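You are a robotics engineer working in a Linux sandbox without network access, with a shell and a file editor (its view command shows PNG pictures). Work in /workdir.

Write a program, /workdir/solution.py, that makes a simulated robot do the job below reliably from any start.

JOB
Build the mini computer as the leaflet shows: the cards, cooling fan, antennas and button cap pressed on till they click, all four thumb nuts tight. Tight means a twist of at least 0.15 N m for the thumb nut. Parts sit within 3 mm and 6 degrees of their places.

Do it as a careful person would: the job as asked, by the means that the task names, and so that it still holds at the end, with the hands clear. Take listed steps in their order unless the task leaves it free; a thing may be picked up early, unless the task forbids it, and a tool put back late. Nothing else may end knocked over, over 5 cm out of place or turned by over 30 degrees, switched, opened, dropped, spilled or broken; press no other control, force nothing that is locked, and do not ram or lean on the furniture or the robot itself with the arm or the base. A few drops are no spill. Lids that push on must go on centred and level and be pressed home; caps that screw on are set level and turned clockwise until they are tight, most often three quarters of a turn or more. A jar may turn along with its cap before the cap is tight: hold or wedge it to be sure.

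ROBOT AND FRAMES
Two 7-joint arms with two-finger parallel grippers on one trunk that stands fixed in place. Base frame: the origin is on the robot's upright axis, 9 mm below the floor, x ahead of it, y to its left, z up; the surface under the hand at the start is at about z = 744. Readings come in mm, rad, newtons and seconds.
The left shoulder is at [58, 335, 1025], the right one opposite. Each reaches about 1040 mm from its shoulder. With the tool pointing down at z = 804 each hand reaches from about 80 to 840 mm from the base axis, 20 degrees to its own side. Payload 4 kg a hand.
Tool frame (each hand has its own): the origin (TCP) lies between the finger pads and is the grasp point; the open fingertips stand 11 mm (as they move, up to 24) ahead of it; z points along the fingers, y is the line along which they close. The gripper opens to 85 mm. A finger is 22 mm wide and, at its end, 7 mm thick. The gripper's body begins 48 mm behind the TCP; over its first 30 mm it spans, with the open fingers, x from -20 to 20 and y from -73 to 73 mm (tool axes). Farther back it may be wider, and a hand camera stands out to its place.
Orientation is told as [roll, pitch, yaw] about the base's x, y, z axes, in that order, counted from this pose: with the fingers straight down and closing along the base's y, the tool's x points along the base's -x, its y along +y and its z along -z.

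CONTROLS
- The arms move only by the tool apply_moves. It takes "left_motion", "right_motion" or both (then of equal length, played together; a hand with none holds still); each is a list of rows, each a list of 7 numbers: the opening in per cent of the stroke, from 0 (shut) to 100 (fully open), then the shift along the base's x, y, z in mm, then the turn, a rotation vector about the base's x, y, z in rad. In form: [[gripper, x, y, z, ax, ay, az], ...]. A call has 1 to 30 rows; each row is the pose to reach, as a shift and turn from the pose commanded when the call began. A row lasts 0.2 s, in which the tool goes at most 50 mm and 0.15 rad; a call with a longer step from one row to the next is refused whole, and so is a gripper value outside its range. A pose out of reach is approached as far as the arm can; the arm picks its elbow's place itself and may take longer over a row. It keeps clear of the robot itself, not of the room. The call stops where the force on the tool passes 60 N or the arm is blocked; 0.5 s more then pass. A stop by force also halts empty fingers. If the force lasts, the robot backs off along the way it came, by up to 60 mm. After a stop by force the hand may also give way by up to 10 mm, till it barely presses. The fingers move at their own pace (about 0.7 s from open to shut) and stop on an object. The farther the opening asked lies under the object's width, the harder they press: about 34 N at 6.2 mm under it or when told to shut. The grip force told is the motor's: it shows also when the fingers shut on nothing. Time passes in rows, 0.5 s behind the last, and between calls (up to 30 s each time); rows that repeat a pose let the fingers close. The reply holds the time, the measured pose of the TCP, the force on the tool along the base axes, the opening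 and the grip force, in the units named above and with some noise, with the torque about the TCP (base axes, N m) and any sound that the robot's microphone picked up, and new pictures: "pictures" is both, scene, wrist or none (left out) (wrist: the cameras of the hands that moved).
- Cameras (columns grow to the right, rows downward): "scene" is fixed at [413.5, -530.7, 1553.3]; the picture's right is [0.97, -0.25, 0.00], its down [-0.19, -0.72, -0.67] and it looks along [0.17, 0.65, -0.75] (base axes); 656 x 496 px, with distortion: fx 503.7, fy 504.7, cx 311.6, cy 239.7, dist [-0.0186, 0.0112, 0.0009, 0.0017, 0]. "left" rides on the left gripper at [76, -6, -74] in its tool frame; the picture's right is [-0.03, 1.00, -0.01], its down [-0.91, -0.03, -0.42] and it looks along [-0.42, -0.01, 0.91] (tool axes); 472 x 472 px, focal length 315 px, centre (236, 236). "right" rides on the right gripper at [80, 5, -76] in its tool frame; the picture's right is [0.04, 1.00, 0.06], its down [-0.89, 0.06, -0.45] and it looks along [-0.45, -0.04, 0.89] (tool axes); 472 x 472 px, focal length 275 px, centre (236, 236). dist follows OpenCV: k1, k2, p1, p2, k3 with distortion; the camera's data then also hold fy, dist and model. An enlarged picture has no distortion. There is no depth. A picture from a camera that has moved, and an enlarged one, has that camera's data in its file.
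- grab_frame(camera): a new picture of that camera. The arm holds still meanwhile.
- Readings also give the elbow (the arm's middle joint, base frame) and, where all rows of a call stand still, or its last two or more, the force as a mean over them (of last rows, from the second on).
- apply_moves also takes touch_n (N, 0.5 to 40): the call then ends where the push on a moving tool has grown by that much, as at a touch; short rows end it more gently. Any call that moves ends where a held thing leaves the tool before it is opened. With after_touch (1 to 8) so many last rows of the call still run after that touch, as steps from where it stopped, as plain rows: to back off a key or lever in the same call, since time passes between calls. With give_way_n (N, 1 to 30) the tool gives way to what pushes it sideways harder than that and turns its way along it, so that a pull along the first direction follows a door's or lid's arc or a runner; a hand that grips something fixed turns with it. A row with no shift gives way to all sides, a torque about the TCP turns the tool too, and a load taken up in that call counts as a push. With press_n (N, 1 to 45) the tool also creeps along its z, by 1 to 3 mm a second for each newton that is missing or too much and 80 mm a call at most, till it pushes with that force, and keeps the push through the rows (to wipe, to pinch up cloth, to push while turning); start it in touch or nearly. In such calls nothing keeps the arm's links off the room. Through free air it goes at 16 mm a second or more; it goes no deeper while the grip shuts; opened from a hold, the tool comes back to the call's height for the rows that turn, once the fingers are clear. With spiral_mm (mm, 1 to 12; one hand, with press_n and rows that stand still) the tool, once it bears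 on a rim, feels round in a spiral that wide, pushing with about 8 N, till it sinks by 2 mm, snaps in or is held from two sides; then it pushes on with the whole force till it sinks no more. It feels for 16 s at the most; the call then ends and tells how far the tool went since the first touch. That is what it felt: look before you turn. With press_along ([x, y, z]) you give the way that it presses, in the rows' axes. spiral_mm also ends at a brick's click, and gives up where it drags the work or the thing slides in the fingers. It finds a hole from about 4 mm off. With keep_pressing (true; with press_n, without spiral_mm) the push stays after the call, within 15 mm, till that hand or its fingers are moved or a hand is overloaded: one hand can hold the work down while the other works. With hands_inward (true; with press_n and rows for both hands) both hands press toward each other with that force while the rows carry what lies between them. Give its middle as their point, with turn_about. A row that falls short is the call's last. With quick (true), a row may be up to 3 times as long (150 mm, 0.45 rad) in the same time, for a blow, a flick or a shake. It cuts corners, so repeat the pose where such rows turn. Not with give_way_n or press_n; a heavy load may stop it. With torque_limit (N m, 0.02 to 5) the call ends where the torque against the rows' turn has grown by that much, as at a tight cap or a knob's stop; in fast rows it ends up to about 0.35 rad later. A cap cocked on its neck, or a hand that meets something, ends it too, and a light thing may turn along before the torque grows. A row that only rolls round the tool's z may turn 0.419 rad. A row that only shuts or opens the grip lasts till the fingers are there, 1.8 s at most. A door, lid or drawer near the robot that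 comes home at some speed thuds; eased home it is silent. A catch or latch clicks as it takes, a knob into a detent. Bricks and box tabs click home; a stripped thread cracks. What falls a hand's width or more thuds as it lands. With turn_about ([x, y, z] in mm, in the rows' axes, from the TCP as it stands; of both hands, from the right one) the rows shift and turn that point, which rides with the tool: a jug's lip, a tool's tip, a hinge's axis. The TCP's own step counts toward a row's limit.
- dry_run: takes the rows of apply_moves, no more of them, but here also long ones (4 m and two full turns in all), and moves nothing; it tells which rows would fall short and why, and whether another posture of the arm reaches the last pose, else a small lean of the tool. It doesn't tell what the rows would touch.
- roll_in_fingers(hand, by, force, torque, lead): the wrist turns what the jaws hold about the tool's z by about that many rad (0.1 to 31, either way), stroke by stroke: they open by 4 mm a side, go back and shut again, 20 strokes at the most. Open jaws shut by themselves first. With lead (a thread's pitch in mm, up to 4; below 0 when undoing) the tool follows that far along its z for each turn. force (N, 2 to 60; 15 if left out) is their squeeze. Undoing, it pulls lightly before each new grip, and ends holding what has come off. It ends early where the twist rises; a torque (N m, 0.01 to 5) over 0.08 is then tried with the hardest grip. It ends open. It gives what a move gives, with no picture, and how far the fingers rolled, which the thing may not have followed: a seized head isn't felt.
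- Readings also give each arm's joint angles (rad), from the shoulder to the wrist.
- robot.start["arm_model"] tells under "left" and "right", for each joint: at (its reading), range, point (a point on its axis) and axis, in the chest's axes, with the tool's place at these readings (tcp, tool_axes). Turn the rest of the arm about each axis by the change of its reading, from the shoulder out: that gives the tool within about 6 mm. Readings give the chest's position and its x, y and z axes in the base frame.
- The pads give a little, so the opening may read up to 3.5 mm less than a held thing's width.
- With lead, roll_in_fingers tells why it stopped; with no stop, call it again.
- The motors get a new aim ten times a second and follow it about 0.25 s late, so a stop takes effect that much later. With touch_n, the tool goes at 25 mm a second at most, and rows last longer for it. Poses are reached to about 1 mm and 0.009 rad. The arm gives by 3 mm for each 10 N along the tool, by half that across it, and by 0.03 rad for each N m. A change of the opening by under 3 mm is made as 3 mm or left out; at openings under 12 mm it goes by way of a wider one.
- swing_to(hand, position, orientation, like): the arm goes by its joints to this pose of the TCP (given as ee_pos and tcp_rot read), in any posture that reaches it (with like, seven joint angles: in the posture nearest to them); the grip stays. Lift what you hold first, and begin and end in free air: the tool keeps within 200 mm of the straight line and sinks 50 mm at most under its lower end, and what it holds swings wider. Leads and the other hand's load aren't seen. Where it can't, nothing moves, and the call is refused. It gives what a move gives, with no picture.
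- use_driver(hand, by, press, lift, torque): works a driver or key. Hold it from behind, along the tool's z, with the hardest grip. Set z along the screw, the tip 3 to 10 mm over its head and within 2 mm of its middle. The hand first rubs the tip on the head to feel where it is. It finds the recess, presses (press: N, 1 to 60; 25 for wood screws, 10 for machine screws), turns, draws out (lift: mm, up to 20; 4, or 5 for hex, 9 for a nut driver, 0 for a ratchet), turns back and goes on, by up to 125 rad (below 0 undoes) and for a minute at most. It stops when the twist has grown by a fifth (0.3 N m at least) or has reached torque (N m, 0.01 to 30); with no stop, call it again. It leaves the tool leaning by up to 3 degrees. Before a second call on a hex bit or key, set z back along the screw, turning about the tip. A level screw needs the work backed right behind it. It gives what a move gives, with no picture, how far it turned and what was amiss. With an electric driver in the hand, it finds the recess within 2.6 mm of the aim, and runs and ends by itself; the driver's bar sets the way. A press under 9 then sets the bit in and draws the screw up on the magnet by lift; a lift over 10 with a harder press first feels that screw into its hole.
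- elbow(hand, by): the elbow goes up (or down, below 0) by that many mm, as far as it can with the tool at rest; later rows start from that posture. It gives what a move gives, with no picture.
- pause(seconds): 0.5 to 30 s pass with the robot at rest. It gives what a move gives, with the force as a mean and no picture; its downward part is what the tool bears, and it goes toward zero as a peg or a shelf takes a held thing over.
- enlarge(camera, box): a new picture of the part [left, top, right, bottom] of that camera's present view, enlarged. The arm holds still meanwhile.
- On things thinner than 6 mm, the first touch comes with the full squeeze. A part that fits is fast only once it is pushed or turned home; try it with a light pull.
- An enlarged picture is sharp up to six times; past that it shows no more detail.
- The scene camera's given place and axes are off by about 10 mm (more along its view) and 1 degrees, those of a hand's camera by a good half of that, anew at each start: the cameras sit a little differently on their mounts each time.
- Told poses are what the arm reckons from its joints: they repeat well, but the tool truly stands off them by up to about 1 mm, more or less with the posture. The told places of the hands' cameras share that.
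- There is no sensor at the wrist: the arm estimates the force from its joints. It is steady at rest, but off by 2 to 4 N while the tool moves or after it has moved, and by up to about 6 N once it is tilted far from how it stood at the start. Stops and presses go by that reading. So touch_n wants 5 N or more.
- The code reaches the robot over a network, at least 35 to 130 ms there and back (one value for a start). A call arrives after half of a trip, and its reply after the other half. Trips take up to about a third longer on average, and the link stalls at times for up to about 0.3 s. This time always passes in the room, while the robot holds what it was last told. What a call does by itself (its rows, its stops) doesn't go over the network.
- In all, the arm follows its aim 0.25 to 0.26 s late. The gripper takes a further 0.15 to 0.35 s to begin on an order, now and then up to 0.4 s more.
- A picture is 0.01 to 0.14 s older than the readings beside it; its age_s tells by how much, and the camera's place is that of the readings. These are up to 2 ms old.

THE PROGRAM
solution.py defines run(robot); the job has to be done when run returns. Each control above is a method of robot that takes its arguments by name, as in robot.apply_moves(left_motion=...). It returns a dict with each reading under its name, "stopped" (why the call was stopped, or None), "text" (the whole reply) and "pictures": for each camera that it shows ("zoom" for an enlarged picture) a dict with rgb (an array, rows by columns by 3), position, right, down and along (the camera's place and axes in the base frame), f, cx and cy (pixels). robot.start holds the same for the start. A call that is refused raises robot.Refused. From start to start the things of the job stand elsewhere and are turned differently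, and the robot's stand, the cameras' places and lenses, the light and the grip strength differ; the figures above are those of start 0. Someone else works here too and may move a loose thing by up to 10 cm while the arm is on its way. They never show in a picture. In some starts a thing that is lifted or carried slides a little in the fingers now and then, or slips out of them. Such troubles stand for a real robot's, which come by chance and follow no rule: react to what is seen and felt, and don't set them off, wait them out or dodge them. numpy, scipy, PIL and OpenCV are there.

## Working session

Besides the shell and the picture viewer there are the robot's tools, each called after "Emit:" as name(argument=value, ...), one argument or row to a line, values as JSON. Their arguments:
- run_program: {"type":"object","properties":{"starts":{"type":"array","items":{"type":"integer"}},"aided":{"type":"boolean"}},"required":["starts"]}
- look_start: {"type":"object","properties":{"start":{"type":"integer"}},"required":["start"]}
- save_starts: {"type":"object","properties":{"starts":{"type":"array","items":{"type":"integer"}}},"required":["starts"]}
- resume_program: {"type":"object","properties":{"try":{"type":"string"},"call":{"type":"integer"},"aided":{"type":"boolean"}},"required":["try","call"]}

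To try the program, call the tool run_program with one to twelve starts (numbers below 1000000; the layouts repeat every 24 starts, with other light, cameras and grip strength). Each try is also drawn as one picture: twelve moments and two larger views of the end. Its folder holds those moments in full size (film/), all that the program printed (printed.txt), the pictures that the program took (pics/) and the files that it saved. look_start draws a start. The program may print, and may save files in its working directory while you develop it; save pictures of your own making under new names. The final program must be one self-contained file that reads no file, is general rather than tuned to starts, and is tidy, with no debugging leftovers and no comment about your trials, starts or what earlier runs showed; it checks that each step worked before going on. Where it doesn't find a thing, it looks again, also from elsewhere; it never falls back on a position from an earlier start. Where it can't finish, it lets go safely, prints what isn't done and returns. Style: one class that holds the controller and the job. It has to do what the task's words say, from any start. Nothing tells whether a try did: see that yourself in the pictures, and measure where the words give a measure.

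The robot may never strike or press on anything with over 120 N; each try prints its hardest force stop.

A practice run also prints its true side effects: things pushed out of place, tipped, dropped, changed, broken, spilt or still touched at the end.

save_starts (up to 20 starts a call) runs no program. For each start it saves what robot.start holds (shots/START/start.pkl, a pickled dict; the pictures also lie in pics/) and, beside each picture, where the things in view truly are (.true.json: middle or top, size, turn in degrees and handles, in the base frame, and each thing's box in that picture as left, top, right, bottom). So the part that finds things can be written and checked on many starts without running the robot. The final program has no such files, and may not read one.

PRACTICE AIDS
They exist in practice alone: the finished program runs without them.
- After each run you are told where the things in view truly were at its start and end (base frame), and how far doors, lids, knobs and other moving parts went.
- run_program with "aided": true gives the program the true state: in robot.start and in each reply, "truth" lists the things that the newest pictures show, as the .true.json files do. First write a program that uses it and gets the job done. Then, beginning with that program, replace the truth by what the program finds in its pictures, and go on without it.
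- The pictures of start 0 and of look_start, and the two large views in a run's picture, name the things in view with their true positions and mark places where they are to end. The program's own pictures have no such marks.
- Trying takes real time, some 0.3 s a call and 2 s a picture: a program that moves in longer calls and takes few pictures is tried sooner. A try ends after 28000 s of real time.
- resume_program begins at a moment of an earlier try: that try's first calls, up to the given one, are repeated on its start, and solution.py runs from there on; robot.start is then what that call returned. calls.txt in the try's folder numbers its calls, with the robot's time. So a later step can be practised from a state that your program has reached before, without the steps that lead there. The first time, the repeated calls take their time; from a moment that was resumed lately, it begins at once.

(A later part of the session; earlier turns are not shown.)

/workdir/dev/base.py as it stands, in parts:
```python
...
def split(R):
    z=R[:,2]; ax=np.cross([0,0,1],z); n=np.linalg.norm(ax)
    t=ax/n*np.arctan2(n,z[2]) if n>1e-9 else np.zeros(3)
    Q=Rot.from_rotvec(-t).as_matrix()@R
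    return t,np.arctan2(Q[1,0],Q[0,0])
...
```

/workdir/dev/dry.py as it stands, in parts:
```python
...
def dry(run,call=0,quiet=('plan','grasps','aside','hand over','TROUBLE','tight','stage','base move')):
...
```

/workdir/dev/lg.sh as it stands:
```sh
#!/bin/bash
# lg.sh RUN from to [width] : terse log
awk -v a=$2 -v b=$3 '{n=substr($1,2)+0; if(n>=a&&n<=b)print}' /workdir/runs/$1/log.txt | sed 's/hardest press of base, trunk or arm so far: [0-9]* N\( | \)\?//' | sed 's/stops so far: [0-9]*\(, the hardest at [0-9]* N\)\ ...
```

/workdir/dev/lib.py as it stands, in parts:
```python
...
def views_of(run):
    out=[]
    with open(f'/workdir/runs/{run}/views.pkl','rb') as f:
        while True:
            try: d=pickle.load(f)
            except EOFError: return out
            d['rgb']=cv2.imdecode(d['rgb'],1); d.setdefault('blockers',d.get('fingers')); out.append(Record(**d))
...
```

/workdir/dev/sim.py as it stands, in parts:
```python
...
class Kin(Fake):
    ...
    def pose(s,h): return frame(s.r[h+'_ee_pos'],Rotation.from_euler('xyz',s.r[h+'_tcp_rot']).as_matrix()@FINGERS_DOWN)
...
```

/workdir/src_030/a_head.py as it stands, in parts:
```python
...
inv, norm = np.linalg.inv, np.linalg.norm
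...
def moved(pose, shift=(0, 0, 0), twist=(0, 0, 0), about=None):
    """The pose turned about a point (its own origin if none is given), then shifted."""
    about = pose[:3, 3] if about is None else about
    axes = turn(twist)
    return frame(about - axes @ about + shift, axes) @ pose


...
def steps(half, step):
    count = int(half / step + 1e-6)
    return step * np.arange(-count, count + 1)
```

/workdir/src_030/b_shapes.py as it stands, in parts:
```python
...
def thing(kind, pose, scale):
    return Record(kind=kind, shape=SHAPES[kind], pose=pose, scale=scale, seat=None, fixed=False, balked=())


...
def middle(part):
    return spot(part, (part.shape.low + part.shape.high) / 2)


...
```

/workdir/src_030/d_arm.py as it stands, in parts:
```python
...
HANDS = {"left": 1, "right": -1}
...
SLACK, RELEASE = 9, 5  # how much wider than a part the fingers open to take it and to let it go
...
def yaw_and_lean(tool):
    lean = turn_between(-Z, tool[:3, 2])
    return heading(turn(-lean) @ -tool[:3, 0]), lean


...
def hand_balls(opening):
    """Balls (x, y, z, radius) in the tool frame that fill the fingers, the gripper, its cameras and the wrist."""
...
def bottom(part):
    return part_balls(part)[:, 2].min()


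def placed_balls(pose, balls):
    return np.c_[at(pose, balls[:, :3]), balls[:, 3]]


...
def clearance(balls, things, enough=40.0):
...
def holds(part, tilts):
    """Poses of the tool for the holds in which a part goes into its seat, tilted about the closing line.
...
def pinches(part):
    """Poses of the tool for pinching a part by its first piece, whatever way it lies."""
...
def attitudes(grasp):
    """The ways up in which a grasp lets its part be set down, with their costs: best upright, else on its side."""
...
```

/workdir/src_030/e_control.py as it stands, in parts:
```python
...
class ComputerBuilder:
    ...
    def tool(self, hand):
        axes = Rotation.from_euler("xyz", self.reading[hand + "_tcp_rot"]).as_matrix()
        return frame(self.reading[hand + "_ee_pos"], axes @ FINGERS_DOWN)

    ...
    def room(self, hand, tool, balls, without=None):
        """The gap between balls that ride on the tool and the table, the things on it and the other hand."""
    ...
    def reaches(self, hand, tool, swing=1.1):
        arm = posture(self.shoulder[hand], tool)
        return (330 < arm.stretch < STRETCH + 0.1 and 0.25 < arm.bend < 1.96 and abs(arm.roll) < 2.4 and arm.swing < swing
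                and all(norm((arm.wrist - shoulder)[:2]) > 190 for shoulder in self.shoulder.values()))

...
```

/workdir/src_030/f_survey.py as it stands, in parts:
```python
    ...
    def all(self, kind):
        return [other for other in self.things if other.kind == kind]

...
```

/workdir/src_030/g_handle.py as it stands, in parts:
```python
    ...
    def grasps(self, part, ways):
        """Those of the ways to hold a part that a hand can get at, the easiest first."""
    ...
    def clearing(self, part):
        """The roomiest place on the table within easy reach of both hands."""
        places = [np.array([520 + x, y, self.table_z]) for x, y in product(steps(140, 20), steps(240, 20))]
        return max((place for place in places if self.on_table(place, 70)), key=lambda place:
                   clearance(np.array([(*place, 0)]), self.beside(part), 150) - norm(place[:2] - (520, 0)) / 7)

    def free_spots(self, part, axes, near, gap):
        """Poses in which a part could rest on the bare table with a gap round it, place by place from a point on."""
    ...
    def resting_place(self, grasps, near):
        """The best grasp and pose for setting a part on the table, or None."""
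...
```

```bash
cd /workdir; dev/lg.sh 033_start273 750 800 200 | head -70; cat dev/dry.py | head -80
```

```text
[754 v223] gripped 16.7 17.08 80.5 [ 0.21 -0.31 -0.4 ]
[756 v224] hold button cap [ 0.2   0.   -0.09] -0.0 0.97 w 16.7
[757 v224] DROP button cap [592.7 309.5 898.7]
[758 v224] apply_moves heard: thud
[759 v224] TROUBLE dropped
[759 v224] ===== again
[766 v227] button cap [([601, 303, 747], 87, 0.62, 0.93), ([601, 303, 745], 175, 0.57, 0.73)]
[772 v230] button cap [([601, 304, 748], 85, 0.73, 1.0), ([601, 304, 748], 85, 0.73, 1.0), ([601, 304, 748], 85, 0.73, 1.0), ([601, 304, 748], 85, 0.72, 1.0)]
[772 v230] grasps 233
[772 v230] plan left 0 3.53 [600.4  298.24 747.08] 3.0 [ 0.08 -0.01  0.  ] 11.26
[776 v232] look button cap [0.14 0.02 0.01] 84.68 0.74 1.0 84.68 1.0 0.42
[781 v232] gripped 11.7 11.26 81.0 [ 0.81 -0.87 -0.22]
[783 v233] hold button cap [ 0.46 -0.   -0.  ] -0.0 1.0 w 11.7
[783 v233] aside [457.25 135.14 747.36] [0.49 0.87 0.  ] 2.63 [0. 0. 0.]
[785 v234] hold button cap [-0.79 -0.    0.  ] 0.0 1.0 w 11.7
[788 v234] grasps 415
[788 v234] plan left 0 3.47 [457.25 135.14 747.36] 2.63 [0. 0. 0.] 11.26
[792 v236] look button cap [-0.38  0.09  0.11] 85.33 0.72 1.0 85.33 1.0 0.39
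[797 v236] gripped 12.1 11.26 79.9 [-0.48 -1.46 -0.19]
[799 v237] hold button cap [-0.89  0.    0.  ] 0.0 1.0 w 11.7
[799 v237] aside [457.25 135.14 747.36] [0.49 0.87 0.  ] 2.63 [0. 0. 0.]
# whole-job dry run on the kinematic stand-in, vision stubbed
from sim import *
import lib
class Kin2(Kin):
    def apply_moves(s,**a):
        r=super().apply_moves(**a);b=s.b
        for h in HANDS:
            if 1:
                g=b.held[h] or (b.taking if b.taking and b.taking.hand==h else None)
                s.r[h+"_finger_force"]=r[h+"_finger_force"]=30*bool(g and b.opening[h]<g.width)
                if g and b.opening[h]<g.width: s.r[h+'_grip_width']=r[h+'_grip_width']=g.width
        if a.get("touch_n") and any(b.opening[h]==0 and not b.held[h] and h+"_motion" in a for h in HANDS): r["stopped"]="touch"
        if a.get('press_n',0)>20: r['text']='heard: snap'
        return r
    def swing_to(s,**a): raise RuntimeError("swing")
    def roll_in_fingers(s,**a): return {**s.r,'stopped':'torque asked','text':''}
def dry(run,call=0,quiet=('plan','grasps','aside','hand over','TROUBLE','tight','stage','base move')):
    b=state(run,call);b.robot=Kin2(int(run.split('start')[1]));b.robot.b=b;b.reading=b.robot.r;b.taking=None;b.resumed=1
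    for t in b.things: t.fixed=False;t.balked=()
    for tray in b.all('tray'):
        if sum(at(inv(tray.pose),middle(p))[0] for p in b.things if p.kind in CARDS and not p.seat)>0: tray.pose=moved(tray.pose,twist=PI*Z)
    b.held={h:None for h in HANDS};b.opening={h:85 for h in HANDS}
    b.log=lambda *a:print('  ',*[np.round(x,2) if isinstance(x,(float,np.ndarray,list)) else x for x in a]) if str(a[0]).startswith(quiet) else 0
    def m(v,p,o): return posed(p,p.pose,score=1,quality=1)
    m.info=();lib.measure=m;lib.is_overturned=lambda *a:False
    b.picture=lambda h,*a:Record(tool=b.tool(h),**vars(b.imagined(h,b.tool(h))));lib.fit=lambda v,p,*a,**k:posed(p,p.pose,quality=.35,edge=Record(found=[]))
    b.check_hold=b.check_work=lambda h:0;b.locate=lambda *a:True
    take=b.take
    def t(g): b.taking=g;take(g);b.taking=None
    b.take=t
    for h in HANDS: b.move(h,b.rest[h]);b.call('elbow',hand=h,by=150)
    return b
if __name__=='__main__':
    for run in sys.argv[1:]:
        b=dry(run,0,('grasps','aside','hand over','TROUBLE','tight','stage','base move'));b.done=0;b.last=99;t0=time.time();b.build();print(run,time.time()-t0)
def at_call(run,call,quiet=('plan','grasps','aside','hand over','TROUBLE','rake')):
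    b=dry(run,call,quiet);r=dict(b.robot.r)
    for l in open(f'/workdir/runs/{run}/trace.txt'):
        w=l.split()
        if int(w[0])<=call:
            m=re.findall(r'\[[^\]]*\]',l[l.index('} t '):]);h=w[2]
            r.update({h+'_ee_pos':eval(m[0]),h+'_tcp_rot':eval(m[1]),h+'_joint angles':eval(m[4]),h+'_elbow':np.array(eval(m[5])),h+'_grip_width':float(l.split(' w ')[1].split()[0])})
    b.robot.r=b.reading=r
    for h in HANDS: b.opening[h]=b.width(h)
    V=[v for v in views_of(run) if v.call<=call];old=b.things;b.things=[thing(*t) for t in V[-1].things];b.lost=[]
    for t in b.things:
        o=[o for o in old if o.kind==t.kind and o.seat and norm(middle(o)-middle(t))<8]
        if o: t.seat,t.fixed=o[0].seat,o[0].seat is not True
    return b,V
```

```bash
cd /workdir; cat src/e_control.py
```

```text
# ---------------------------------------------------------------- the controller and the job

class ComputerBuilder:
    """Holds the robot, what is known of the table, and the steps of the leaflet.

    A step that goes wrong raises RuntimeError; the job then tidies up and tries that step again."""

    def __init__(self, robot):
        self.robot = robot
        self.reading = robot.start
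        self.arm = {hand: arm_model(robot.start, hand) for hand in HANDS}
        self.shoulder, self.mount, self.focal = {}, {}, {}
        for hand in HANDS:
            picture = robot.start["pictures"][hand]
            self.shoulder[hand] = self.arm[hand].points[1]
            self.mount[hand] = inv(self.tool(hand)) @ self.told_place(picture)
            self.focal[hand] = picture["f"]
        self.side = robot.start["pictures"]["left"]["rgb"].shape[0]
        self.correction = {hand: np.eye(4) for hand in HANDS}  # from the told camera frame to the true one
        self.opening = {hand: WIDE_OPEN for hand in HANDS}
        self.held = {hand: None for hand in HANDS}  # each hand's grasp: the part, its pose in the hand, its width
        self.helping = None  # the hand that stays by the work while the other one moves
        self.things = []  # all that stands in the room, without what the hands hold
        self.rest = {"left": tool_pose((400, 330, 1040), PI), "right": tool_pose((350, -560, 1040), PI - 0.5)}
        self.table = None
        self.table_z, self.scale = 736.0, 0.97
        self.lost = []  # parts that aren't where they were last seen
        self.clicks = 0
        self.attempt = 0  # how often the present step has gone wrong
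        self.pushing = {hand: False for hand in HANDS}

    # ------------------------------------------------------------ moving

    def call(self, control, **arguments):
        try:
            reply = getattr(self.robot, control)(**arguments)
        except self.robot.Refused as refusal:
            raise RuntimeError(f"{control} was refused: {refusal}") from refusal
        if "left_ee_pos" in reply:
            self.reading = reply
        sounds = " ".join(line for line in reply["text"].split("\n") if line.startswith("heard"))
        self.clicks += "snap" in sounds
        if "pop" in sounds:  # a push fit has come apart: those within the hands' reach have to be checked again
            for part in self.things:
                if part.fixed and part.seat.fixing == "click" and middle(part)[2] > self.topmost_plate().pose[2, 3]:
                    part.fixed = False
        self.trace(control, arguments, reply)  #DEV
        return reply

    def tool(self, hand):
        axes = Rotation.from_euler("xyz", self.reading[hand + "_tcp_rot"]).as_matrix()
        return frame(self.reading[hand + "_ee_pos"], axes @ FINGERS_DOWN)

    def width(self, hand):
        return self.reading[hand + "_grip_width"]

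    def way(self, hand, goals, pace):
        """Poses that lead from the tool through the goals, turning the way round that the wrist allows."""
        here, poses = self.tool(hand), []
        yaw, lean = yaw_and_lean(here)
        about = posture(self.shoulder[hand], here).azimuth + PI - HANDS[hand] * self.reading[hand + "_joint angles"][6]
        yaw = about + wrap(yaw - about)
        for goal in goals:
            goal_yaw, goal_lean = yaw_and_lean(goal)
            stand = posture(self.shoulder[hand], goal)
            about = yaw if norm(goal - here) < 60 and abs(wrap(goal_yaw - yaw)) < 0.3 else stand.azimuth + PI - stand.roll
            goal_yaw = about + wrap(goal_yaw - about)
            count = int(np.ceil(max(norm(goal[:3, 3] - here[:3, 3]) / pace, 0.5,
                                    np.hypot(goal_yaw - yaw, 1.3 * norm(goal_lean - lean)) / min(0.13, pace / 200))))
            for t in np.arange(1, count + 1) / count:
                pose = tool_pose(here[:3, 3] + t * (goal - here)[:3, 3], yaw + t * (goal_yaw - yaw),
                                 lean + t * (goal_lean - lean))
                poses.append(pulled_in(self.shoulder[hand], pose, STRETCH + 3))
            here, yaw, lean = goal, goal_yaw, goal_lean
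        return poses

    def follow(self, hand, poses, **options):
        """Runs through the poses.  Returns why the robot stopped early, or None."""
        if "press_n" not in options:
            self.ease(hand)
        origin = self.tool(hand)
        for first in range(0, len(poses), 24):
            rows = [[float(np.clip(self.opening[hand] / WIDE_OPEN * 100, 0, 100)),
                     *(pose - origin)[:3, 3].tolist(), *turn_of(pose @ inv(origin)).tolist()]
                    for pose in poses[first:first + 24]]
            stopped = self.call("apply_moves", **{hand + "_motion": rows}, **options)["stopped"]
            if stopped:
                return stopped
            origin = poses[first + len(rows) - 1]
        return None

    def press(self, hand, force, poses=None, **options):
        stopped = self.follow(hand, poses or [self.tool(hand)] * 7, press_n=force, press_along=[0, 0, -1], **options)
        self.pushing[hand] = min(force, norm(self.reading[hand + "_force"])) > 4
        return stopped

    def ease(self, hand):
        """Ends a press, after which the arm would go on aiming far under the surface."""
        if self.pushing[hand]:
            self.press(hand, 3, give_way_n=1.5)

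    def move(self, hand, *goals, pace=45.0):
        stopped = self.follow(hand, self.way(hand, [goal for goal in goals for _ in range(2)] + [goals[-1]] * 2, pace))
        if stopped:
            raise RuntimeError(stopped)

    def feel(self, hand, goal, pace=2.0, along=-Z):
        """Goes to a pose on the line that leads to it along a direction; tells whether the tool met something."""
        length = (goal - self.tool(hand))[:3, 3] @ along
        line = [moved(goal, -rest * along) for rest in np.linspace(length, 0, 2 + int(abs(length) / pace))]
        touched = bool(self.follow(hand, self.way(hand, line[:1], 8)[:-1] + line, touch_n=7))
        if not touched and not self.is_at(hand, goal, 8):
            raise RuntimeError("the arm falls short")
        return touched

    def is_at(self, hand, goal, within=5):
        return norm((self.tool(hand) - goal)[:3, 3]) < within and norm(turn_of(self.tool(hand) @ inv(goal))) < 0.05

    def grip(self, hand, opening):
        if abs(opening - self.opening[hand]) > 0.5:
            self.ease(hand)
            self.opening[hand] = opening
            self.follow(hand, [self.tool(hand)] * 2)

    def is_holding(self, grasp):
        """Whether the fingers press on something of the grasp's width."""
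        return (max(grasp.width - 4, grasp.width / 2.5) < self.width(grasp.hand) < grasp.width + 3.5
                and self.reading[grasp.hand + "_finger_force"] > 5)

    def carried(self, hand, tool):
        """What the hand holds, as it lies when the tool is at that pose."""
        return posed(self.held[hand].part, tool @ self.held[hand].in_hand)

    def balls(self, hand):
        load = part_balls(self.carried(hand, np.eye(4))) if self.held[hand] else np.empty((0, 4))
        return np.r_[hand_balls(self.width(hand)), load]

    def arm_balls(self, hand, tool, balls):
        """Balls that ride on the tool, and more that fill the forearm, in the base frame."""
        arm = posture(self.shoulder[hand], tool)
        return np.r_[placed_balls(tool, balls), np.linspace((*arm.wrist, 50), (*arm.elbow, 50), 6)]

    def room(self, hand, tool, balls, without=None):
        """The gap between balls that ride on the tool and the table, the things on it and the other hand."""
        balls, other, things = placed_balls(tool, balls), OTHER[hand], self.beside(without)
        gap = (balls[:, 2] - balls[:, 3]).min() - self.table_z
        if self.helping == other:
            gap = min(gap, gap_between(balls, self.arm_balls(other, self.tool(other), self.balls(other))))
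        else:
            things.append(thing("parked hand", frame(self.rest[other][:3, 3]), 1.0))
        return min(gap, clearance(balls, things))

    def reaches(self, hand, tool, swing=1.1):
        arm = posture(self.shoulder[hand], tool)
        return (330 < arm.stretch < STRETCH + 0.1 and 0.25 < arm.bend < 1.96 and abs(arm.roll) < 2.4 and arm.swing < swing
                and all(norm((arm.wrist - shoulder)[:2]) > 190 for shoulder in self.shoulder.values()))

    def is_contorted(self, hand):
        """Whether the shoulder or the wrist has turned over, as it can in passing its straight position."""
        angles = self.reading[hand + "_joint angles"]
        return max(abs(angles[2]), abs(angles[4])) > 2.0

    def park(self, hand):
        if norm((self.tool(hand) - self.rest[hand])[:3, 3]) > 30:
            self.glide(hand, self.rest[hand])
        if self.is_contorted(hand):
            self.call("swing_to", hand=hand, position=list(self.reading[hand + "_ee_pos"]),
                      orientation=list(self.reading[hand + "_tcp_rot"]), like=EASY_POSTURE)
            self.log("SWUNG", self.reading[hand + "_joint angles"])  #DEV

    def travel(self, hand, goal):
        """Goes to a pose, once the other hand is out of the way."""
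        if self.helping != OTHER[hand]:
            self.park(OTHER[hand])
        if self.is_contorted(hand):
            self.park(hand)
        self.glide(hand, goal)

    def endurance(self, hand, poses):
        """How many of the poses the arm follows within its limits, with its wrist bent and its elbow off the walls."""
        arm = self.arm[hand]
        angles, elbows = rehearse(arm, np.array(self.reading[hand + "_joint angles"]), poses)
        margins = np.c_[(arm.limits - 0.03 - abs(angles))[:, 3:],
                        [clearance(np.array([(*elbow, 120)]), self.all("walls")) / 300 for elbow in elbows]]
        if not self.is_contorted(hand):
            margins = np.c_[margins, angles[:, 5] - 0.1, 2.0 - abs(angles[:, [2, 4]])]
        return (margins[1:] > np.minimum(margins[0], 0) - 0.01).all(1).cumprod().sum()

    def route(self, hand, goal, in_one_go=True):
        """The corners of the lowest way to a pose that is clear, or None."""
        here, shoulder, balls = self.tool(hand), self.shoulder[hand], self.balls(hand)
        ends = [(pose[:2, 3], self.room(hand, pose, balls) - 1) for pose in (here, goal)]
        best = (-np.inf, None)
        for height, by_hub in ((0, 0), (130, 0), (160, 0), (190, 0), (270, 0), (190, 1), (300, 1)):
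            up, over = (pulled_in(shoulder, moved(pose, max(0, self.table_z + height - pose[2, 3]) * Z))
                        for pose in (here, goal))
            goals = [up, *[tool_pose((520, 170 * HANDS[hand], self.table_z + height), PI)] * by_hub, over, goal]
            goals = [pose for pose, last in zip(goals, [here, *goals]) if norm(pose - last) > 0.01] or [goal]
            poses = self.way(hand, goals, 16)
            gaps = np.array([self.room(hand, pose, balls) for pose in poses])
            wanted = np.array([min(25, *(gap + norm(pose[:2, 3] - end) / 4 for end, gap in ends)) for pose in poses])
            if (gaps >= np.minimum(wanted, 3)).all() and min(gaps - wanted) > best[0] + 1 \
                    and self.endurance(hand, poses) >= (len(poses) if in_one_go else 5):
                best = (min(gaps - wanted), goals)
            if best[0] >= 0:
                break
        if best[0] < -8: self.log("tight way", best[0])  #DEV
        return best[1]

    def glide(self, hand, goal):
        """Goes to a pose by a clear way; in stages, with the elbow raised after each, if the arm needs that."""
        for stage in range(6):
            if route := self.route(hand, goal):
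                break
            if route := stage and self.route(hand, goal, in_one_go=False):
                poses = self.way(hand, route, 16)
                self.log("stage", self.endurance(hand, poses), len(poses))  #DEV
                if stopped := self.follow(hand, poses[:2 * self.endurance(hand, poses) // 3]):
                    raise RuntimeError(stopped)
            self.call("elbow", hand=hand, by=150)
        else:
            raise RuntimeError("there is no clear way for the hand")
        self.move(hand, *route, pace=24 if self.held[hand] else 45)
        if norm(self.reading[hand + "_elbow"] - posture(self.shoulder[hand], self.tool(hand)).elbow) > 90:
            self.call("elbow", hand=hand, by=150)
        if not self.is_at(hand, goal):
            self.log("short of goal", (self.tool(hand) - goal)[:3, 3], turn_of(self.tool(hand) @ inv(goal)))  #DEV
            self.move(hand, goal)
        if not self.is_at(hand, goal):
            raise RuntimeError("the arm falls short")

    # ------------------------------------------------------------ taking pictures

    @staticmethod
    def told_place(picture):
        axes = np.column_stack([picture["right"], picture["down"], picture["along"]])
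        return frame(picture["position"], Rotation.from_matrix(axes).as_matrix())

    def picture(self, hand, point=None, half=0.0):
        """A picture from a hand's camera; with a point, enlarged to show `half` mm on each side of it."""
        box = None
        if point is not None:
            local = at(inv(self.tool(hand) @ self.mount[hand] @ self.correction[hand]), point)
            span = int(max(self.side / 12, half * self.focal[hand] / max(local[2], 1)))
            if span < 0.48 * self.side:
                centre = np.clip(self.side / 2 + self.focal[hand] * local[:2] / local[2], span, self.side - span)
                box = [int(c) + s for s in (-span, span) for c in centre]
        picture = (self.call("enlarge", camera=hand, box=box)["pictures"]["zoom"] if box
                   else self.call("grab_frame", camera=hand)["pictures"][hand])
        told, tool = self.told_place(picture), self.tool(hand)
        view = Record(hand=hand, rgb=np.ascontiguousarray(picture["rgb"], np.uint8), f=picture["f"],
                      centre=np.array([picture["cx"], picture["cy"]]), told=told, pose=told @ self.correction[hand],
                      tool=tool, blockers=[fingers(tool, self.width(hand))], cache={})
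        if self.held[hand] and point is None:
            view.blockers.append(self.carried(hand, tool))
        if self.helping == OTHER[hand]:
            view.blockers.append(fingers(self.tool(self.helping), self.width(self.helping)))
        self.keep(view)  #DEV
        return view

    def imagined(self, hand, tool):
        """The picture's geometry if the tool were at that pose."""
        return Record(rgb=np.empty((self.side, self.side, 0)), f=self.focal[hand], centre=np.full(2, self.side / 2),
                      pose=tool @ self.mount[hand] @ self.correction[hand], blockers=[fingers(tool, self.width(hand))])

    def aimed(self, hand, point, eye, yaw):
        """The tool pose at which the camera looks at a point from the eye, or from as near to it as the arm gets."""
        camera, shoulder = self.mount[hand] @ self.correction[hand], self.shoulder[hand]
        upright = tool_pose(eye, heading(point - shoulder) + PI + yaw)
        sight = upright[:3, :3] @ camera[:3, :3] @ unit(np.array([0, -0.15, 1]))
        for _ in range(12):
            tool = moved(upright, twist=turn_between(sight, point - eye))
            tool[:3, 3] = eye - tool[:3, :3] @ camera[:3, 3]
            tool = pulled_in(shoulder, tool, 690)
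            eye = at(tool, camera[:3, 3])
        return tool
```

```bash
cd /workdir/dev; cat > t_cap.py <<'E'
from dry import *
for run,call in (('033_start273',788),('033_start282',790),('033_start286',790)):
    calls=sorted(int(f.split('_')[1][:-4]) for f in os.listdir(f'/workdir/runs/{run}') if f.startswith('state_'))
    c=max(k for k in calls if k<=call)
    b=dry(run,c)
    V=[v for v in views_of(run) if v.call<=call+4]
    old=b.things;b.things=[thing(*t) for t in V[-1].things];b.lost=[]
    caps=b.all('button cap');print(run,c,[np.round(p.pose,2) for p in caps])
    if not caps: continue
    part=caps[0]
    gs=b.grasps(part,[*holds(part,steps(1.2,.15)),*pinches(part)])
    print(len(gs))
    O=sorted((o for g in gs for o in attitudes(g)),key=cost_of)
    for o in O[:15]: print(round(o.cost,2),o.grasp.hand,round(o.grasp.width,1),o.grasp.tries,np.round(o.axes[2],2),np.round(o.grasp.in_hand[:3,:3]@o.axes[2],1),round(o.height,1))
E
timeout 500 python3 -u t_cap.py 2>&1 | head -70
```

```text
033_start273 759 [array([[  0.43,   0.76,   0.49, 457.25],
       [ -0.24,  -0.43,   0.87, 135.14],
       [  0.87,  -0.49,   0.  , 747.36],
       [  0.  ,   0.  ,   0.  ,   1.  ]])]
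415
-4.56 left 17.1 0 [-0.  0.  1.] [ 0.9  0.  -0.5] 0
-4.13 left 17.1 0 [-0.  0.  1.] [ 0.7  0.  -0.7] 0
3.47 left 11.3 0 [ 0.87 -0.49  0.  ] [ 0.  0. -1.] 0
3.53 left 11.3 0 [ 0.87 -0.49  0.  ] [ 0.  0. -1.] 0
3.53 left 11.3 0 [ 0.87 -0.49  0.  ] [ 0.  0. -1.] 0
3.56 right 11.3 0 [ 0.87 -0.49  0.  ] [ 0.  0. -1.] 0
3.62 right 11.3 0 [ 0.87 -0.49  0.  ] [ 0.  0. -1.] 0
3.62 right 11.3 0 [ 0.87 -0.49  0.  ] [ 0.  0. -1.] 0
3.62 right 11.3 0 [ 0.87 -0.49  0.  ] [-0. -0. -1.] 0
3.67 right 11.3 0 [ 0.87 -0.49  0.  ] [-0. -0. -1.] 0
3.68 right 11.3 0 [ 0.87 -0.49  0.  ] [-0. -0. -1.] 0
3.68 left 11.3 0 [ 0.97 -0.25  0.  ] [ 0. -0. -1.] 0
3.74 left 11.3 0 [ 0.97 -0.25  0.  ] [ 0. -0. -1.] 0
3.79 right 11.3 0 [ 0.97 -0.25  0.  ] [ 0. -0. -1.] 0
3.79 right 11.3 0 [ 0.71 -0.7   0.  ] [-0.  0. -1.] 0
033_start282 752 []
033_start286 751 []
```

```bash
cd /workdir/dev; cat > t_cap.py <<'E'
from dry import *
for run,call in (('033_start273',788),):
    calls=sorted(int(f.split('_')[1][:-4]) for f in os.listdir(f'/workdir/runs/{run}') if f.startswith('state_'))
    c=max(k for k in calls if k<=call)
    b=dry(run,c)
    V=[v for v in views_of(run) if v.call<=call+4]
    old=b.things;b.things=[thing(*t) for t in V[-1].things];b.lost=[]
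    caps=b.all('button cap')
    part=caps[0];print(part.scale,b.table_z,bottom(part),part.shape.halves,part.shape.centres)
    W=[w for w in [*holds(part,steps(1.2,.15)),*pinches(part)] if w.width>15]
    print(len(W))
    for w in W:
        g=Record(part=part,hand='left',in_hand=inv(w.tool)@part.pose,width=w.width,tries=w.tries,cost=w.cost)
        A=[o for o in attitudes(g) if o.axes[2,2]>.9]
        if A and w.tool[2,2]<-.4 and abs(w.tool[2,1])<.3:
            print(w.tries,np.round(w.tool[:3,2],2),np.round(g.in_hand[:3,3],1),'beyond',round(A[0].height,1),[(b.reaches(h,w.tool),round(b.room(h,w.tool,hand_balls(w.width+SLACK),part),1),round(b.room(h,w.tool,hand_balls(w.width),part),1)) for h in HANDS],round(clearance(placed_balls(w.tool, hand_balls(w.width + 6)), [part]),1))
    gs=b.grasps(part,W)
    r=b.resting_place(gs,b.clearing(part));print(r and (r.pose.round(2),r.grasp.width))
E
timeout 500 python3 -u t_cap.py 2>&1 | head -90 | cut -c1-200; grep -n "def tip_ahead" -A5 ../src/*.py
```

```text
0.9541685498908468 739.1327399118683 739.1327399118683 [[8.95 8.95 5.9 ]] [[0.  0.  5.9]]
600
2 [-0.12 -0.64 -0.75] [14.   0.  24.4] beyond 1.1 [(np.False_, np.float64(-9.8), np.float64(-9.0)), (np.False_, np.float64(-24.5), np.float64(-24.5))] 2.7
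2 [-0.3  -0.54 -0.78] [14.   0.  24.4] beyond 1.1 [(np.False_, np.float64(-5.8), np.float64(-6.2)), (np.False_, np.float64(-5.8), np.float64(-6.2))] 2.7
2 [-0.48 -0.45 -0.76] [14.   0.  24.4] beyond 1.1 [(True, np.float64(-9.6), np.float64(-8.8)), (np.False_, np.float64(-9.6), np.float64(-8.8))] 2.7
2 [-0.2  -0.73 -0.66] [12.2  0.  26.4] beyond 0 [(np.False_, np.float64(-9.9), np.float64(-9.1)), (np.False_, np.float64(-9.9), np.float64(-9.1))] 2.7
2 [-0.35 -0.64 -0.68] [12.2 -0.  26.4] beyond 0 [(np.False_, np.float64(-6.0), np.float64(-6.3)), (np.False_, np.float64(-6.0), np.float64(-6.3))] 2.7
2 [-0.51 -0.55 -0.66] [12.2 -0.  26.4] beyond 0 [(True, np.float64(-9.7), np.float64(-8.9)), (np.False_, np.float64(-9.7), np.float64(-8.9))] 2.7
2 [-0.27 -0.79 -0.54] [10.  -0.  27.9] beyond 0 [(np.False_, np.float64(-9.9), np.float64(-8.9)), (np.False_, np.float64(-9.9), np.float64(-8.9))] 2.8
2 [-0.4  -0.72 -0.56] [10.   0.  27.9] beyond 0 [(np.False_, np.float64(-5.9), np.float64(-6.1)), (np.False_, np.float64(-5.9), np.float64(-6.1))] 2.8
2 [-0.53 -0.65 -0.55] [10.  -0.  27.9] beyond 0 [(True, np.float64(-9.6), np.float64(-8.8)), (np.False_, np.float64(-9.6), np.float64(-8.8))] 2.8
2 [-0.34 -0.84 -0.42] [ 7.4  0.  28.7] beyond 0 [(np.False_, np.float64(-9.6), np.float64(-8.6)), (np.False_, np.float64(-9.6), np.float64(-8.6))] 2.7
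2 [-0.44 -0.79 -0.43] [ 7.4  0.  28.7] beyond 0 [(np.False_, np.float64(-5.6), np.float64(-5.8)), (np.False_, np.float64(-5.6), np.float64(-5.8))] 2.7
2 [-0.54 -0.73 -0.42] [ 7.4 -0.  28.7] beyond 0 [(np.False_, np.float64(-9.3), np.float64(-8.4)), (np.False_, np.float64(-9.3), np.float64(-8.4))] 2.7
2 [-0.34 -0.84 -0.42] [-7.4  0.  28.7] beyond 0 [(True, np.float64(-41.2), np.float64(-41.2)), (np.False_, np.float64(-41.2), np.float64(-41.2))] 2.7
2 [-0.44 -0.79 -0.43] [-7.4  0.  28.7] beyond 0 [(True, np.float64(-42.1), np.float64(-42.1)), (np.False_, np.float64(-42.1), np.float64(-42.1))] 2.7
2 [-0.54 -0.73 -0.42] [-7.4  0.  28.7] beyond 0 [(True, np.float64(-41.3), np.float64(-41.3)), (np.False_, np.float64(-41.3), np.float64(-41.3))] 2.7
2 [-0.27 -0.79 -0.54] [-10.    0.   27.9] beyond 0 [(True, np.float64(-22.0), np.float64(-22.0)), (np.False_, np.float64(-22.0), np.float64(-22.0))] 2.8
2 [-0.4  -0.72 -0.56] [-10.    0.   27.9] beyond 0 [(True, np.float64(-22.2), np.float64(-22.2)), (np.False_, np.float64(-22.2), np.float64(-22.2))] 2.8
2 [-0.53 -0.65 -0.55] [-10.    0.   27.9] beyond 0 [(True, np.float64(-22.1), np.float64(-22.1)), (np.False_, np.float64(-22.1), np.float64(-22.1))] 2.8
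2 [-0.2  -0.73 -0.66] [-12.2   0.   26.4] beyond 0 [(True, np.float64(-9.9), np.float64(-9.1)), (np.False_, np.float64(-9.9), np.float64(-9.1))] 2.7
2 [-0.35 -0.64 -0.68] [-12.2   0.   26.4] beyond 0 [(True, np.float64(-6.0), np.float64(-6.3)), (np.False_, np.float64(-6.0), np.float64(-6.3))] 2.7
2 [-0.51 -0.55 -0.66] [-12.2   0.   26.4] beyond 0 [(True, np.float64(-9.7), np.float64(-8.9)), (np.False_, np.float64(-9.7), np.float64(-8.9))] 2.7
2 [-0.12 -0.64 -0.75] [-14.   -0.   24.4] beyond 0 [(True, np.float64(-9.8), np.float64(-9.0)), (np.False_, np.float64(-24.5), np.float64(-24.5))] 2.7
2 [-0.3  -0.54 -0.78] [-14.   -0.   24.4] beyond 0 [(True, np.float64(-5.8), np.float64(-6.2)), (np.False_, np.float64(-5.8), np.float64(-6.2))] 2.7
2 [-0.48 -0.45 -0.76] [-14.    0.   24.4] beyond 0 [(True, np.float64(-9.6), np.float64(-8.8)), (np.False_, np.float64(-9.6), np.float64(-8.8))] 2.7
2 [-0.04 -0.55 -0.84] [-15.1   0.   21.9] beyond 0 [(True, np.float64(-9.5), np.float64(-8.7)), (np.False_, np.float64(-48.9), np.float64(-48.9))] 2.9
2 [-0.24 -0.44 -0.87] [-15.1  -0.   21.9] beyond 0 [(True, np.float64(-5.5), np.float64(-5.9)), (np.False_, np.float64(-5.5), np.float64(-5.9))] 2.9
2 [-0.43 -0.33 -0.84] [-15.1   0.   21.9] beyond 0 [(True, np.float64(-9.2), np.float64(-8.5)), (np.False_, np.float64(-9.2), np.float64(-8.5))] 2.9
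2 [ 0.04 -0.44 -0.9 ] [-15.5   0.   19.3] beyond 2.9 [(True, np.float64(-8.9), np.float64(-8.1)), (np.False_, np.float64(-41.6), np.float64(-41.6))] 2.7
2 [-0.17 -0.32 -0.93] [-15.5   0.   19.3] beyond 2.9 [(True, np.float64(-4.9), np.float64(-5.3)), (np.False_, np.float64(-4.9), np.float64(-5.3))] 2.7
2 [-0.38 -0.2  -0.9 ] [-15.5  -0.   19.3] beyond 2.9 [(True, np.float64(-8.6), np.float64(-8.0)), (np.False_, np.float64(-8.6), np.float64(-8.0))] 2.7
0 [-0.43 -0.75 -0.5 ] [ 3.2  0.  22.7] beyond 5.5 [(True, np.float64(-24.9), np.float64(-24.9)), (np.False_, np.float64(-24.9), np.float64(-24.9))] 2.7
0 [-0.43 -0.75 -0.5 ] [ 6.5  0.  24.6] beyond 5.5 [(True, np.float64(-21.2), np.float64(-21.2)), (np.False_, np.float64(-21.2), np.float64(-21.2))] 2.8
0 [-0.43 -0.75 -0.5 ] [ 2.1  0.  24.5] beyond 3.3 [(True, np.float64(-24.9), np.float64(-24.9)), (np.False_, np.float64(-24.9), np.float64(-24.9))] 2.7
0 [-0.43 -0.75 -0.5 ] [ 5.4  0.  26.4] beyond 3.3 [(True, np.float64(-21.2), np.float64(-21.2)), (np.False_, np.float64(-21.2), np.float64(-21.2))] 2.8
0 [-0.43 -0.75 -0.5 ] [ 1.1  0.  26.4] beyond 1.1 [(True, np.float64(-24.9), np.float64(-24.9)), (np.False_, np.float64(-24.9), np.float64(-24.9))] 2.8
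0 [-0.43 -0.75 -0.5 ] [ 4.3  0.  28.3] beyond 1.1 [(True, np.float64(-21.2), np.float64(-21.2)), (np.False_, np.float64(-21.2), np.float64(-21.2))] 2.8
0 [-0.43 -0.75 -0.5 ] [-0.   0.  28.3] beyond 0 [(True, np.float64(-24.9), np.float64(-24.9)), (np.False_, np.float64(-24.9), np.float64(-24.9))] 2.8
0 [-0.35 -0.62 -0.71] [ 2.3  0.  22.3] beyond 7.6 [(True, np.float64(2.2), np.float64(1.8)), (np.False_, np.float64(2.2), np.float64(1.8))] 2.8
0 [-0.35 -0.62 -0.71] [ 5.  0. 25.] beyond 7.6 [(True, np.float64(6.0), np.float64(5.6)), (np.False_, np.float64(6.0), np.float64(5.6))] 2.8
0 [-0.35 -0.62 -0.71] [ 0.8  0.  23.9] beyond 5.5 [(True, np.float64(2.2), np.float64(1.8)), (np.False_, np.float64(2.2), np.float64(1.8))] 2.8
0 [-0.35 -0.62 -0.71] [ 3.4  0.  26.5] beyond 5.5 [(True, np.float64(6.0), np.float64(5.6)), (np.False_, np.float64(6.0), np.float64(5.6))] 2.8
0 [-0.35 -0.62 -0.71] [-0.8  0.  25.4] beyond 3.3 [(True, np.float64(2.2), np.float64(1.8)), (np.False_, np.float64(2.2), np.float64(1.8))] 2.8
0 [-0.35 -0.62 -0.71] [ 1.9  0.  28. ] beyond 3.3 [(True, np.float64(6.0), np.float64(5.6)), (np.False_, np.float64(6.0), np.float64(5.6))] 2.8
0 [-0.35 -0.62 -0.71] [-2.3  0.  26.9] beyond 1.1 [(True, np.float64(2.2), np.float64(1.8)), (np.False_, np.float64(2.2), np.float64(1.8))] 2.8
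0 [-0.35 -0.62 -0.71] [-3.8  0.  28.4] beyond 0 [(True, np.float64(2.2), np.float64(1.8)), (np.False_, np.float64(2.2), np.float64(1.8))] 2.8
0 [-0.25 -0.44 -0.87] [ 1.6  0.  21. ] beyond 9.6 [(True, np.float64(2.2), np.float64(1.7)), (np.False_, np.float64(2.2), np.float64(1.7))] 2.7
0 [-0.25 -0.44 -0.87] [ 3.5  0.  24.3] beyond 9.6 [(True, np.float64(5.9), np.float64(5.5)), (np.False_, np.float64(5.9), np.float64(5.5))] 2.8
0 [-0.25 -0.44 -0.87] [-0.3  0.  22.1] beyond 7.4 [(True, np.float64(2.2), np.float64(1.7)), (np.False_, np.float64(2.2), np.float64(1.7))] 2.7
0 [-0.25 -0.44 -0.87] [ 1.6  0.  25.4] beyond 7.4 [(True, np.float64(5.9), np.float64(5.5)), (np.False_, np.float64(5.9), np.float64(5.5))] 2.8
0 [-0.25 -0.44 -0.87] [-2.2  0.  23.2] beyond 5.3 [(True, np.float64(2.2), np.float64(1.7)), (np.False_, np.float64(2.2), np.float64(1.7))] 2.7
0 [-0.25 -0.44 -0.87] [-0.3  0.  26.4] beyond 5.3 [(True, np.float64(5.9), np.float64(5.5)), (np.False_, np.float64(5.9), np.float64(5.5))] 2.8
0 [-0.25 -0.44 -0.87] [-4.   0.  24.3] beyond 3.1 [(True, np.float64(2.2), np.float64(1.7)), (np.False_, np.float64(2.2), np.float64(1.7))] 2.7
0 [-0.25 -0.44 -0.87] [-5.9  0.  25.3] beyond 1.0 [(True, np.float64(2.2), np.float64(1.7)), (np.False_, np.float64(2.2), np.float64(1.7))] 2.7
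0 [-0.25 -0.44 -0.87] [-7.8  0.  26.4] beyond 0 [(True, np.float64(2.2), np.float64(1.7)), (np.False_, np.float64(2.2), np.float64(1.7))] 2.7
0 [-0.35 -0.62 -0.71] [ 3.8  0.  28.4] beyond 0 [(np.False_, np.float64(2.2), np.float64(1.8)), (np.False_, np.float64(2.2), np.float64(1.8))] 2.8
0 [-0.35 -0.62 -0.71] [ 2.3  0.  26.9] beyond 1.1 [(np.False_, np.float64(2.2), np.float64(1.8)), (np.False_, np.float64(2.2), np.float64(1.8))] 2.8
0 [-0.35 -0.62 -0.71] [ 0.8  0.  25.4] beyond 3.3 [(np.False_, np.float64(2.2), np.float64(1.8)), (np.False_, np.float64(2.2), np.float64(1.8))] 2.8
0 [-0.35 -0.62 -0.71] [-1.9 -0.  28. ] beyond 3.3 [(np.False_, np.float64(6.0), np.float64(5.6)), (np.False_, np.float64(6.0), np.float64(5.6))] 2.8
0 [-0.35 -0.62 -0.71] [-0.8  0.  23.9] beyond 5.5 [(np.False_, np.float64(2.2), np.float64(1.8)), (np.False_, np.float64(2.2), np.float64(1.8))] 2.8
0 [-0.35 -0.62 -0.71] [-3.4  0.  26.5] beyond 5.5 [(np.False_, np.float64(6.0), np.float64(5.6)), (np.False_, np.float64(6.0), np.float64(5.6))] 2.8
0 [-0.35 -0.62 -0.71] [-2.3  0.  22.3] beyond 7.6 [(np.False_, np.float64(2.2), np.float64(1.8)), (np.False_, np.float64(2.2), np.float64(1.8))] 2.8
0 [-0.35 -0.62 -0.71] [-5. -0. 25.] beyond 7.6 [(np.False_, np.float64(6.0), np.float64(5.6)), (np.False_, np.float64(6.0), np.float64(5.6))] 2.8
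0 [-0.43 -0.75 -0.5 ] [ 0.  -0.  28.3] beyond 0 [(np.False_, np.float64(1.9), np.float64(1.6)), (np.False_, np.float64(1.9), np.float64(1.6))] 2.8
0 [-0.43 -0.75 -0.5 ] [-1.1  0.  26.4] beyond 1.1 [(np.False_, np.float64(1.9), np.float64(1.6)), (np.False_, np.float64(1.9), np.float64(1.6))] 2.8
0 [-0.43 -0.75 -0.5 ] [-4.3  0.  28.3] beyond 1.1 [(np.False_, np.float64(5.6), np.float64(5.4)), (np.False_, np.float64(5.6), np.float64(5.4))] 2.8
0 [-0.43 -0.75 -0.5 ] [-2.1 -0.  24.5] beyond 3.3 [(np.False_, np.float64(1.9), np.float64(1.6)), (np.False_, np.float64(1.9), np.float64(1.6))] 2.7
0 [-0.43 -0.75 -0.5 ] [-5.4  0.  26.4] beyond 3.3 [(np.False_, np.float64(5.6), np.float64(5.4)), (np.False_, np.float64(5.6), np.float64(5.4))] 2.8
0 [-0.43 -0.75 -0.5 ] [-3.2 -0.  22.7] beyond 5.5 [(np.False_, np.float64(1.9), np.float64(1.6)), (np.False_, np.float64(1.9), np.float64(1.6))] 2.7
0 [-0.43 -0.75 -0.5 ] [-6.5 -0.  24.6] beyond 5.5 [(np.False_, np.float64(5.6), np.float64(5.4)), (np.False_, np.float64(5.6), np.float64(5.4))] 2.8
(array([[  0.35,   0.62,   0.7 , 456.09],
       [ -0.34,  -0.61,   0.71, 136.02],
       [  0.87,  -0.49,   0.  , 747.36],
       [  0.  ,   0.  ,   0.  ,   1.  ]]), np.float64(17.079617043046156))
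../src/b_shapes.py:210:def tip_ahead(opening):
../src/b_shapes.py-211-    """How far the fingertips stand ahead of the TCP."""
../src/b_shapes.py-212-    return 24.4 - 0.00236 * (opening - 10) ** 2
../src/b_shapes.py-213-
../src/b_shapes.py-214-
../src/b_shapes.py-215-def fingers(tool, opening):
```

```bash
cd /workdir/dev; cat > t_cap.py <<'E'
from dry import *
for run,call in (('033_start273',788),):
    calls=sorted(int(f.split('_')[1][:-4]) for f in os.listdir(f'/workdir/runs/{run}') if f.startswith('state_'))
    c=max(k for k in calls if k<=call)
    b=dry(run,c)
    V=[v for v in views_of(run) if v.call<=call+4]
    old=b.things;b.things=[thing(*t) for t in V[-1].things];b.lost=[]
    print([(t.kind,np.round(middle(t))) for t in b.things if t.kind in ('tray','leaflet','base plate','walls','antenna')])
    part=b.all('button cap')[0]
    W=[w for w in [*holds(part,steps(1.2,.15)),*pinches(part)] if w.width>15]
    gs=b.grasps(part,W)
    O=sorted((o for g in gs for o in attitudes(g)),key=cost_of)
    near=b.clearing(part);print(near)
    for o in O[:2]:
        g=o.grasp;print(o.cost,g.in_hand.round(2))
        for poses in islice(filter(None, b.free_spots(g.part, o.axes, near, 22)), 0, 100, 12):
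            out=[]
            for p in poses:
                t=moved(p@inv(g.in_hand),2.5*Z)
                if b.reaches(g.hand,t): out.append((round(yaw_and_lean(t)[0],1),bool(b.reaches(g.hand,moved(t,30*Z))),round(b.room(g.hand,t,hand_balls(g.width+RELEASE),part),1)))
            print(poses[0][:3,3].round(),len(poses),' '.join(f'{a}/{int(r)}/{c}' for a,r,c in out))
E
timeout 500 python3 -u t_cap.py 2>&1 | head -90 | cut -c1-250
```

```text
[('walls', array([ 644.,  -32., 1486.])), ('leaflet', array([ 978., -132.,  848.])), ('base plate', array([605., -57., 778.])), ('tray', array([ 725., -255.,  747.])), ('antenna', array([ 778., -348.,  785.])), ('antenna', array([ 747., -336.,  785.]
[460.    140.    739.133]
-4.5559641606963925 [[-0.44  0.25  0.87 -7.76]
 [ 0.49  0.87  0.    0.  ]
 [-0.75  0.43 -0.5  26.41]
 [ 0.    0.    0.    1.  ]]
[460. 140. 739.] 24 
[500. 140. 739.] 24 
[500. 180. 739.] 24 
[520. 160. 739.] 24 
[540. 140. 739.] 24 
[520. 200. 739.] 24 
[400.  60. 739.] 24 
[440. 240. 739.] 24 
[560. 180. 739.] 24 
-4.131111424759723 [[-0.62  0.35  0.71 -3.81]
 [ 0.49  0.87  0.    0.  ]
 [-0.62  0.35 -0.71 28.43]
 [ 0.    0.    0.    1.  ]]
[460. 140. 739.] 24 
[500. 140. 739.] 24 
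[500. 180. 739.] 24 
[520. 160. 739.] 24 
[540. 140. 739.] 24 
[520. 200. 739.] 24 
[400.  60. 739.] 24 
[440. 240. 739.] 24 
[560. 180. 739.] 24 
```

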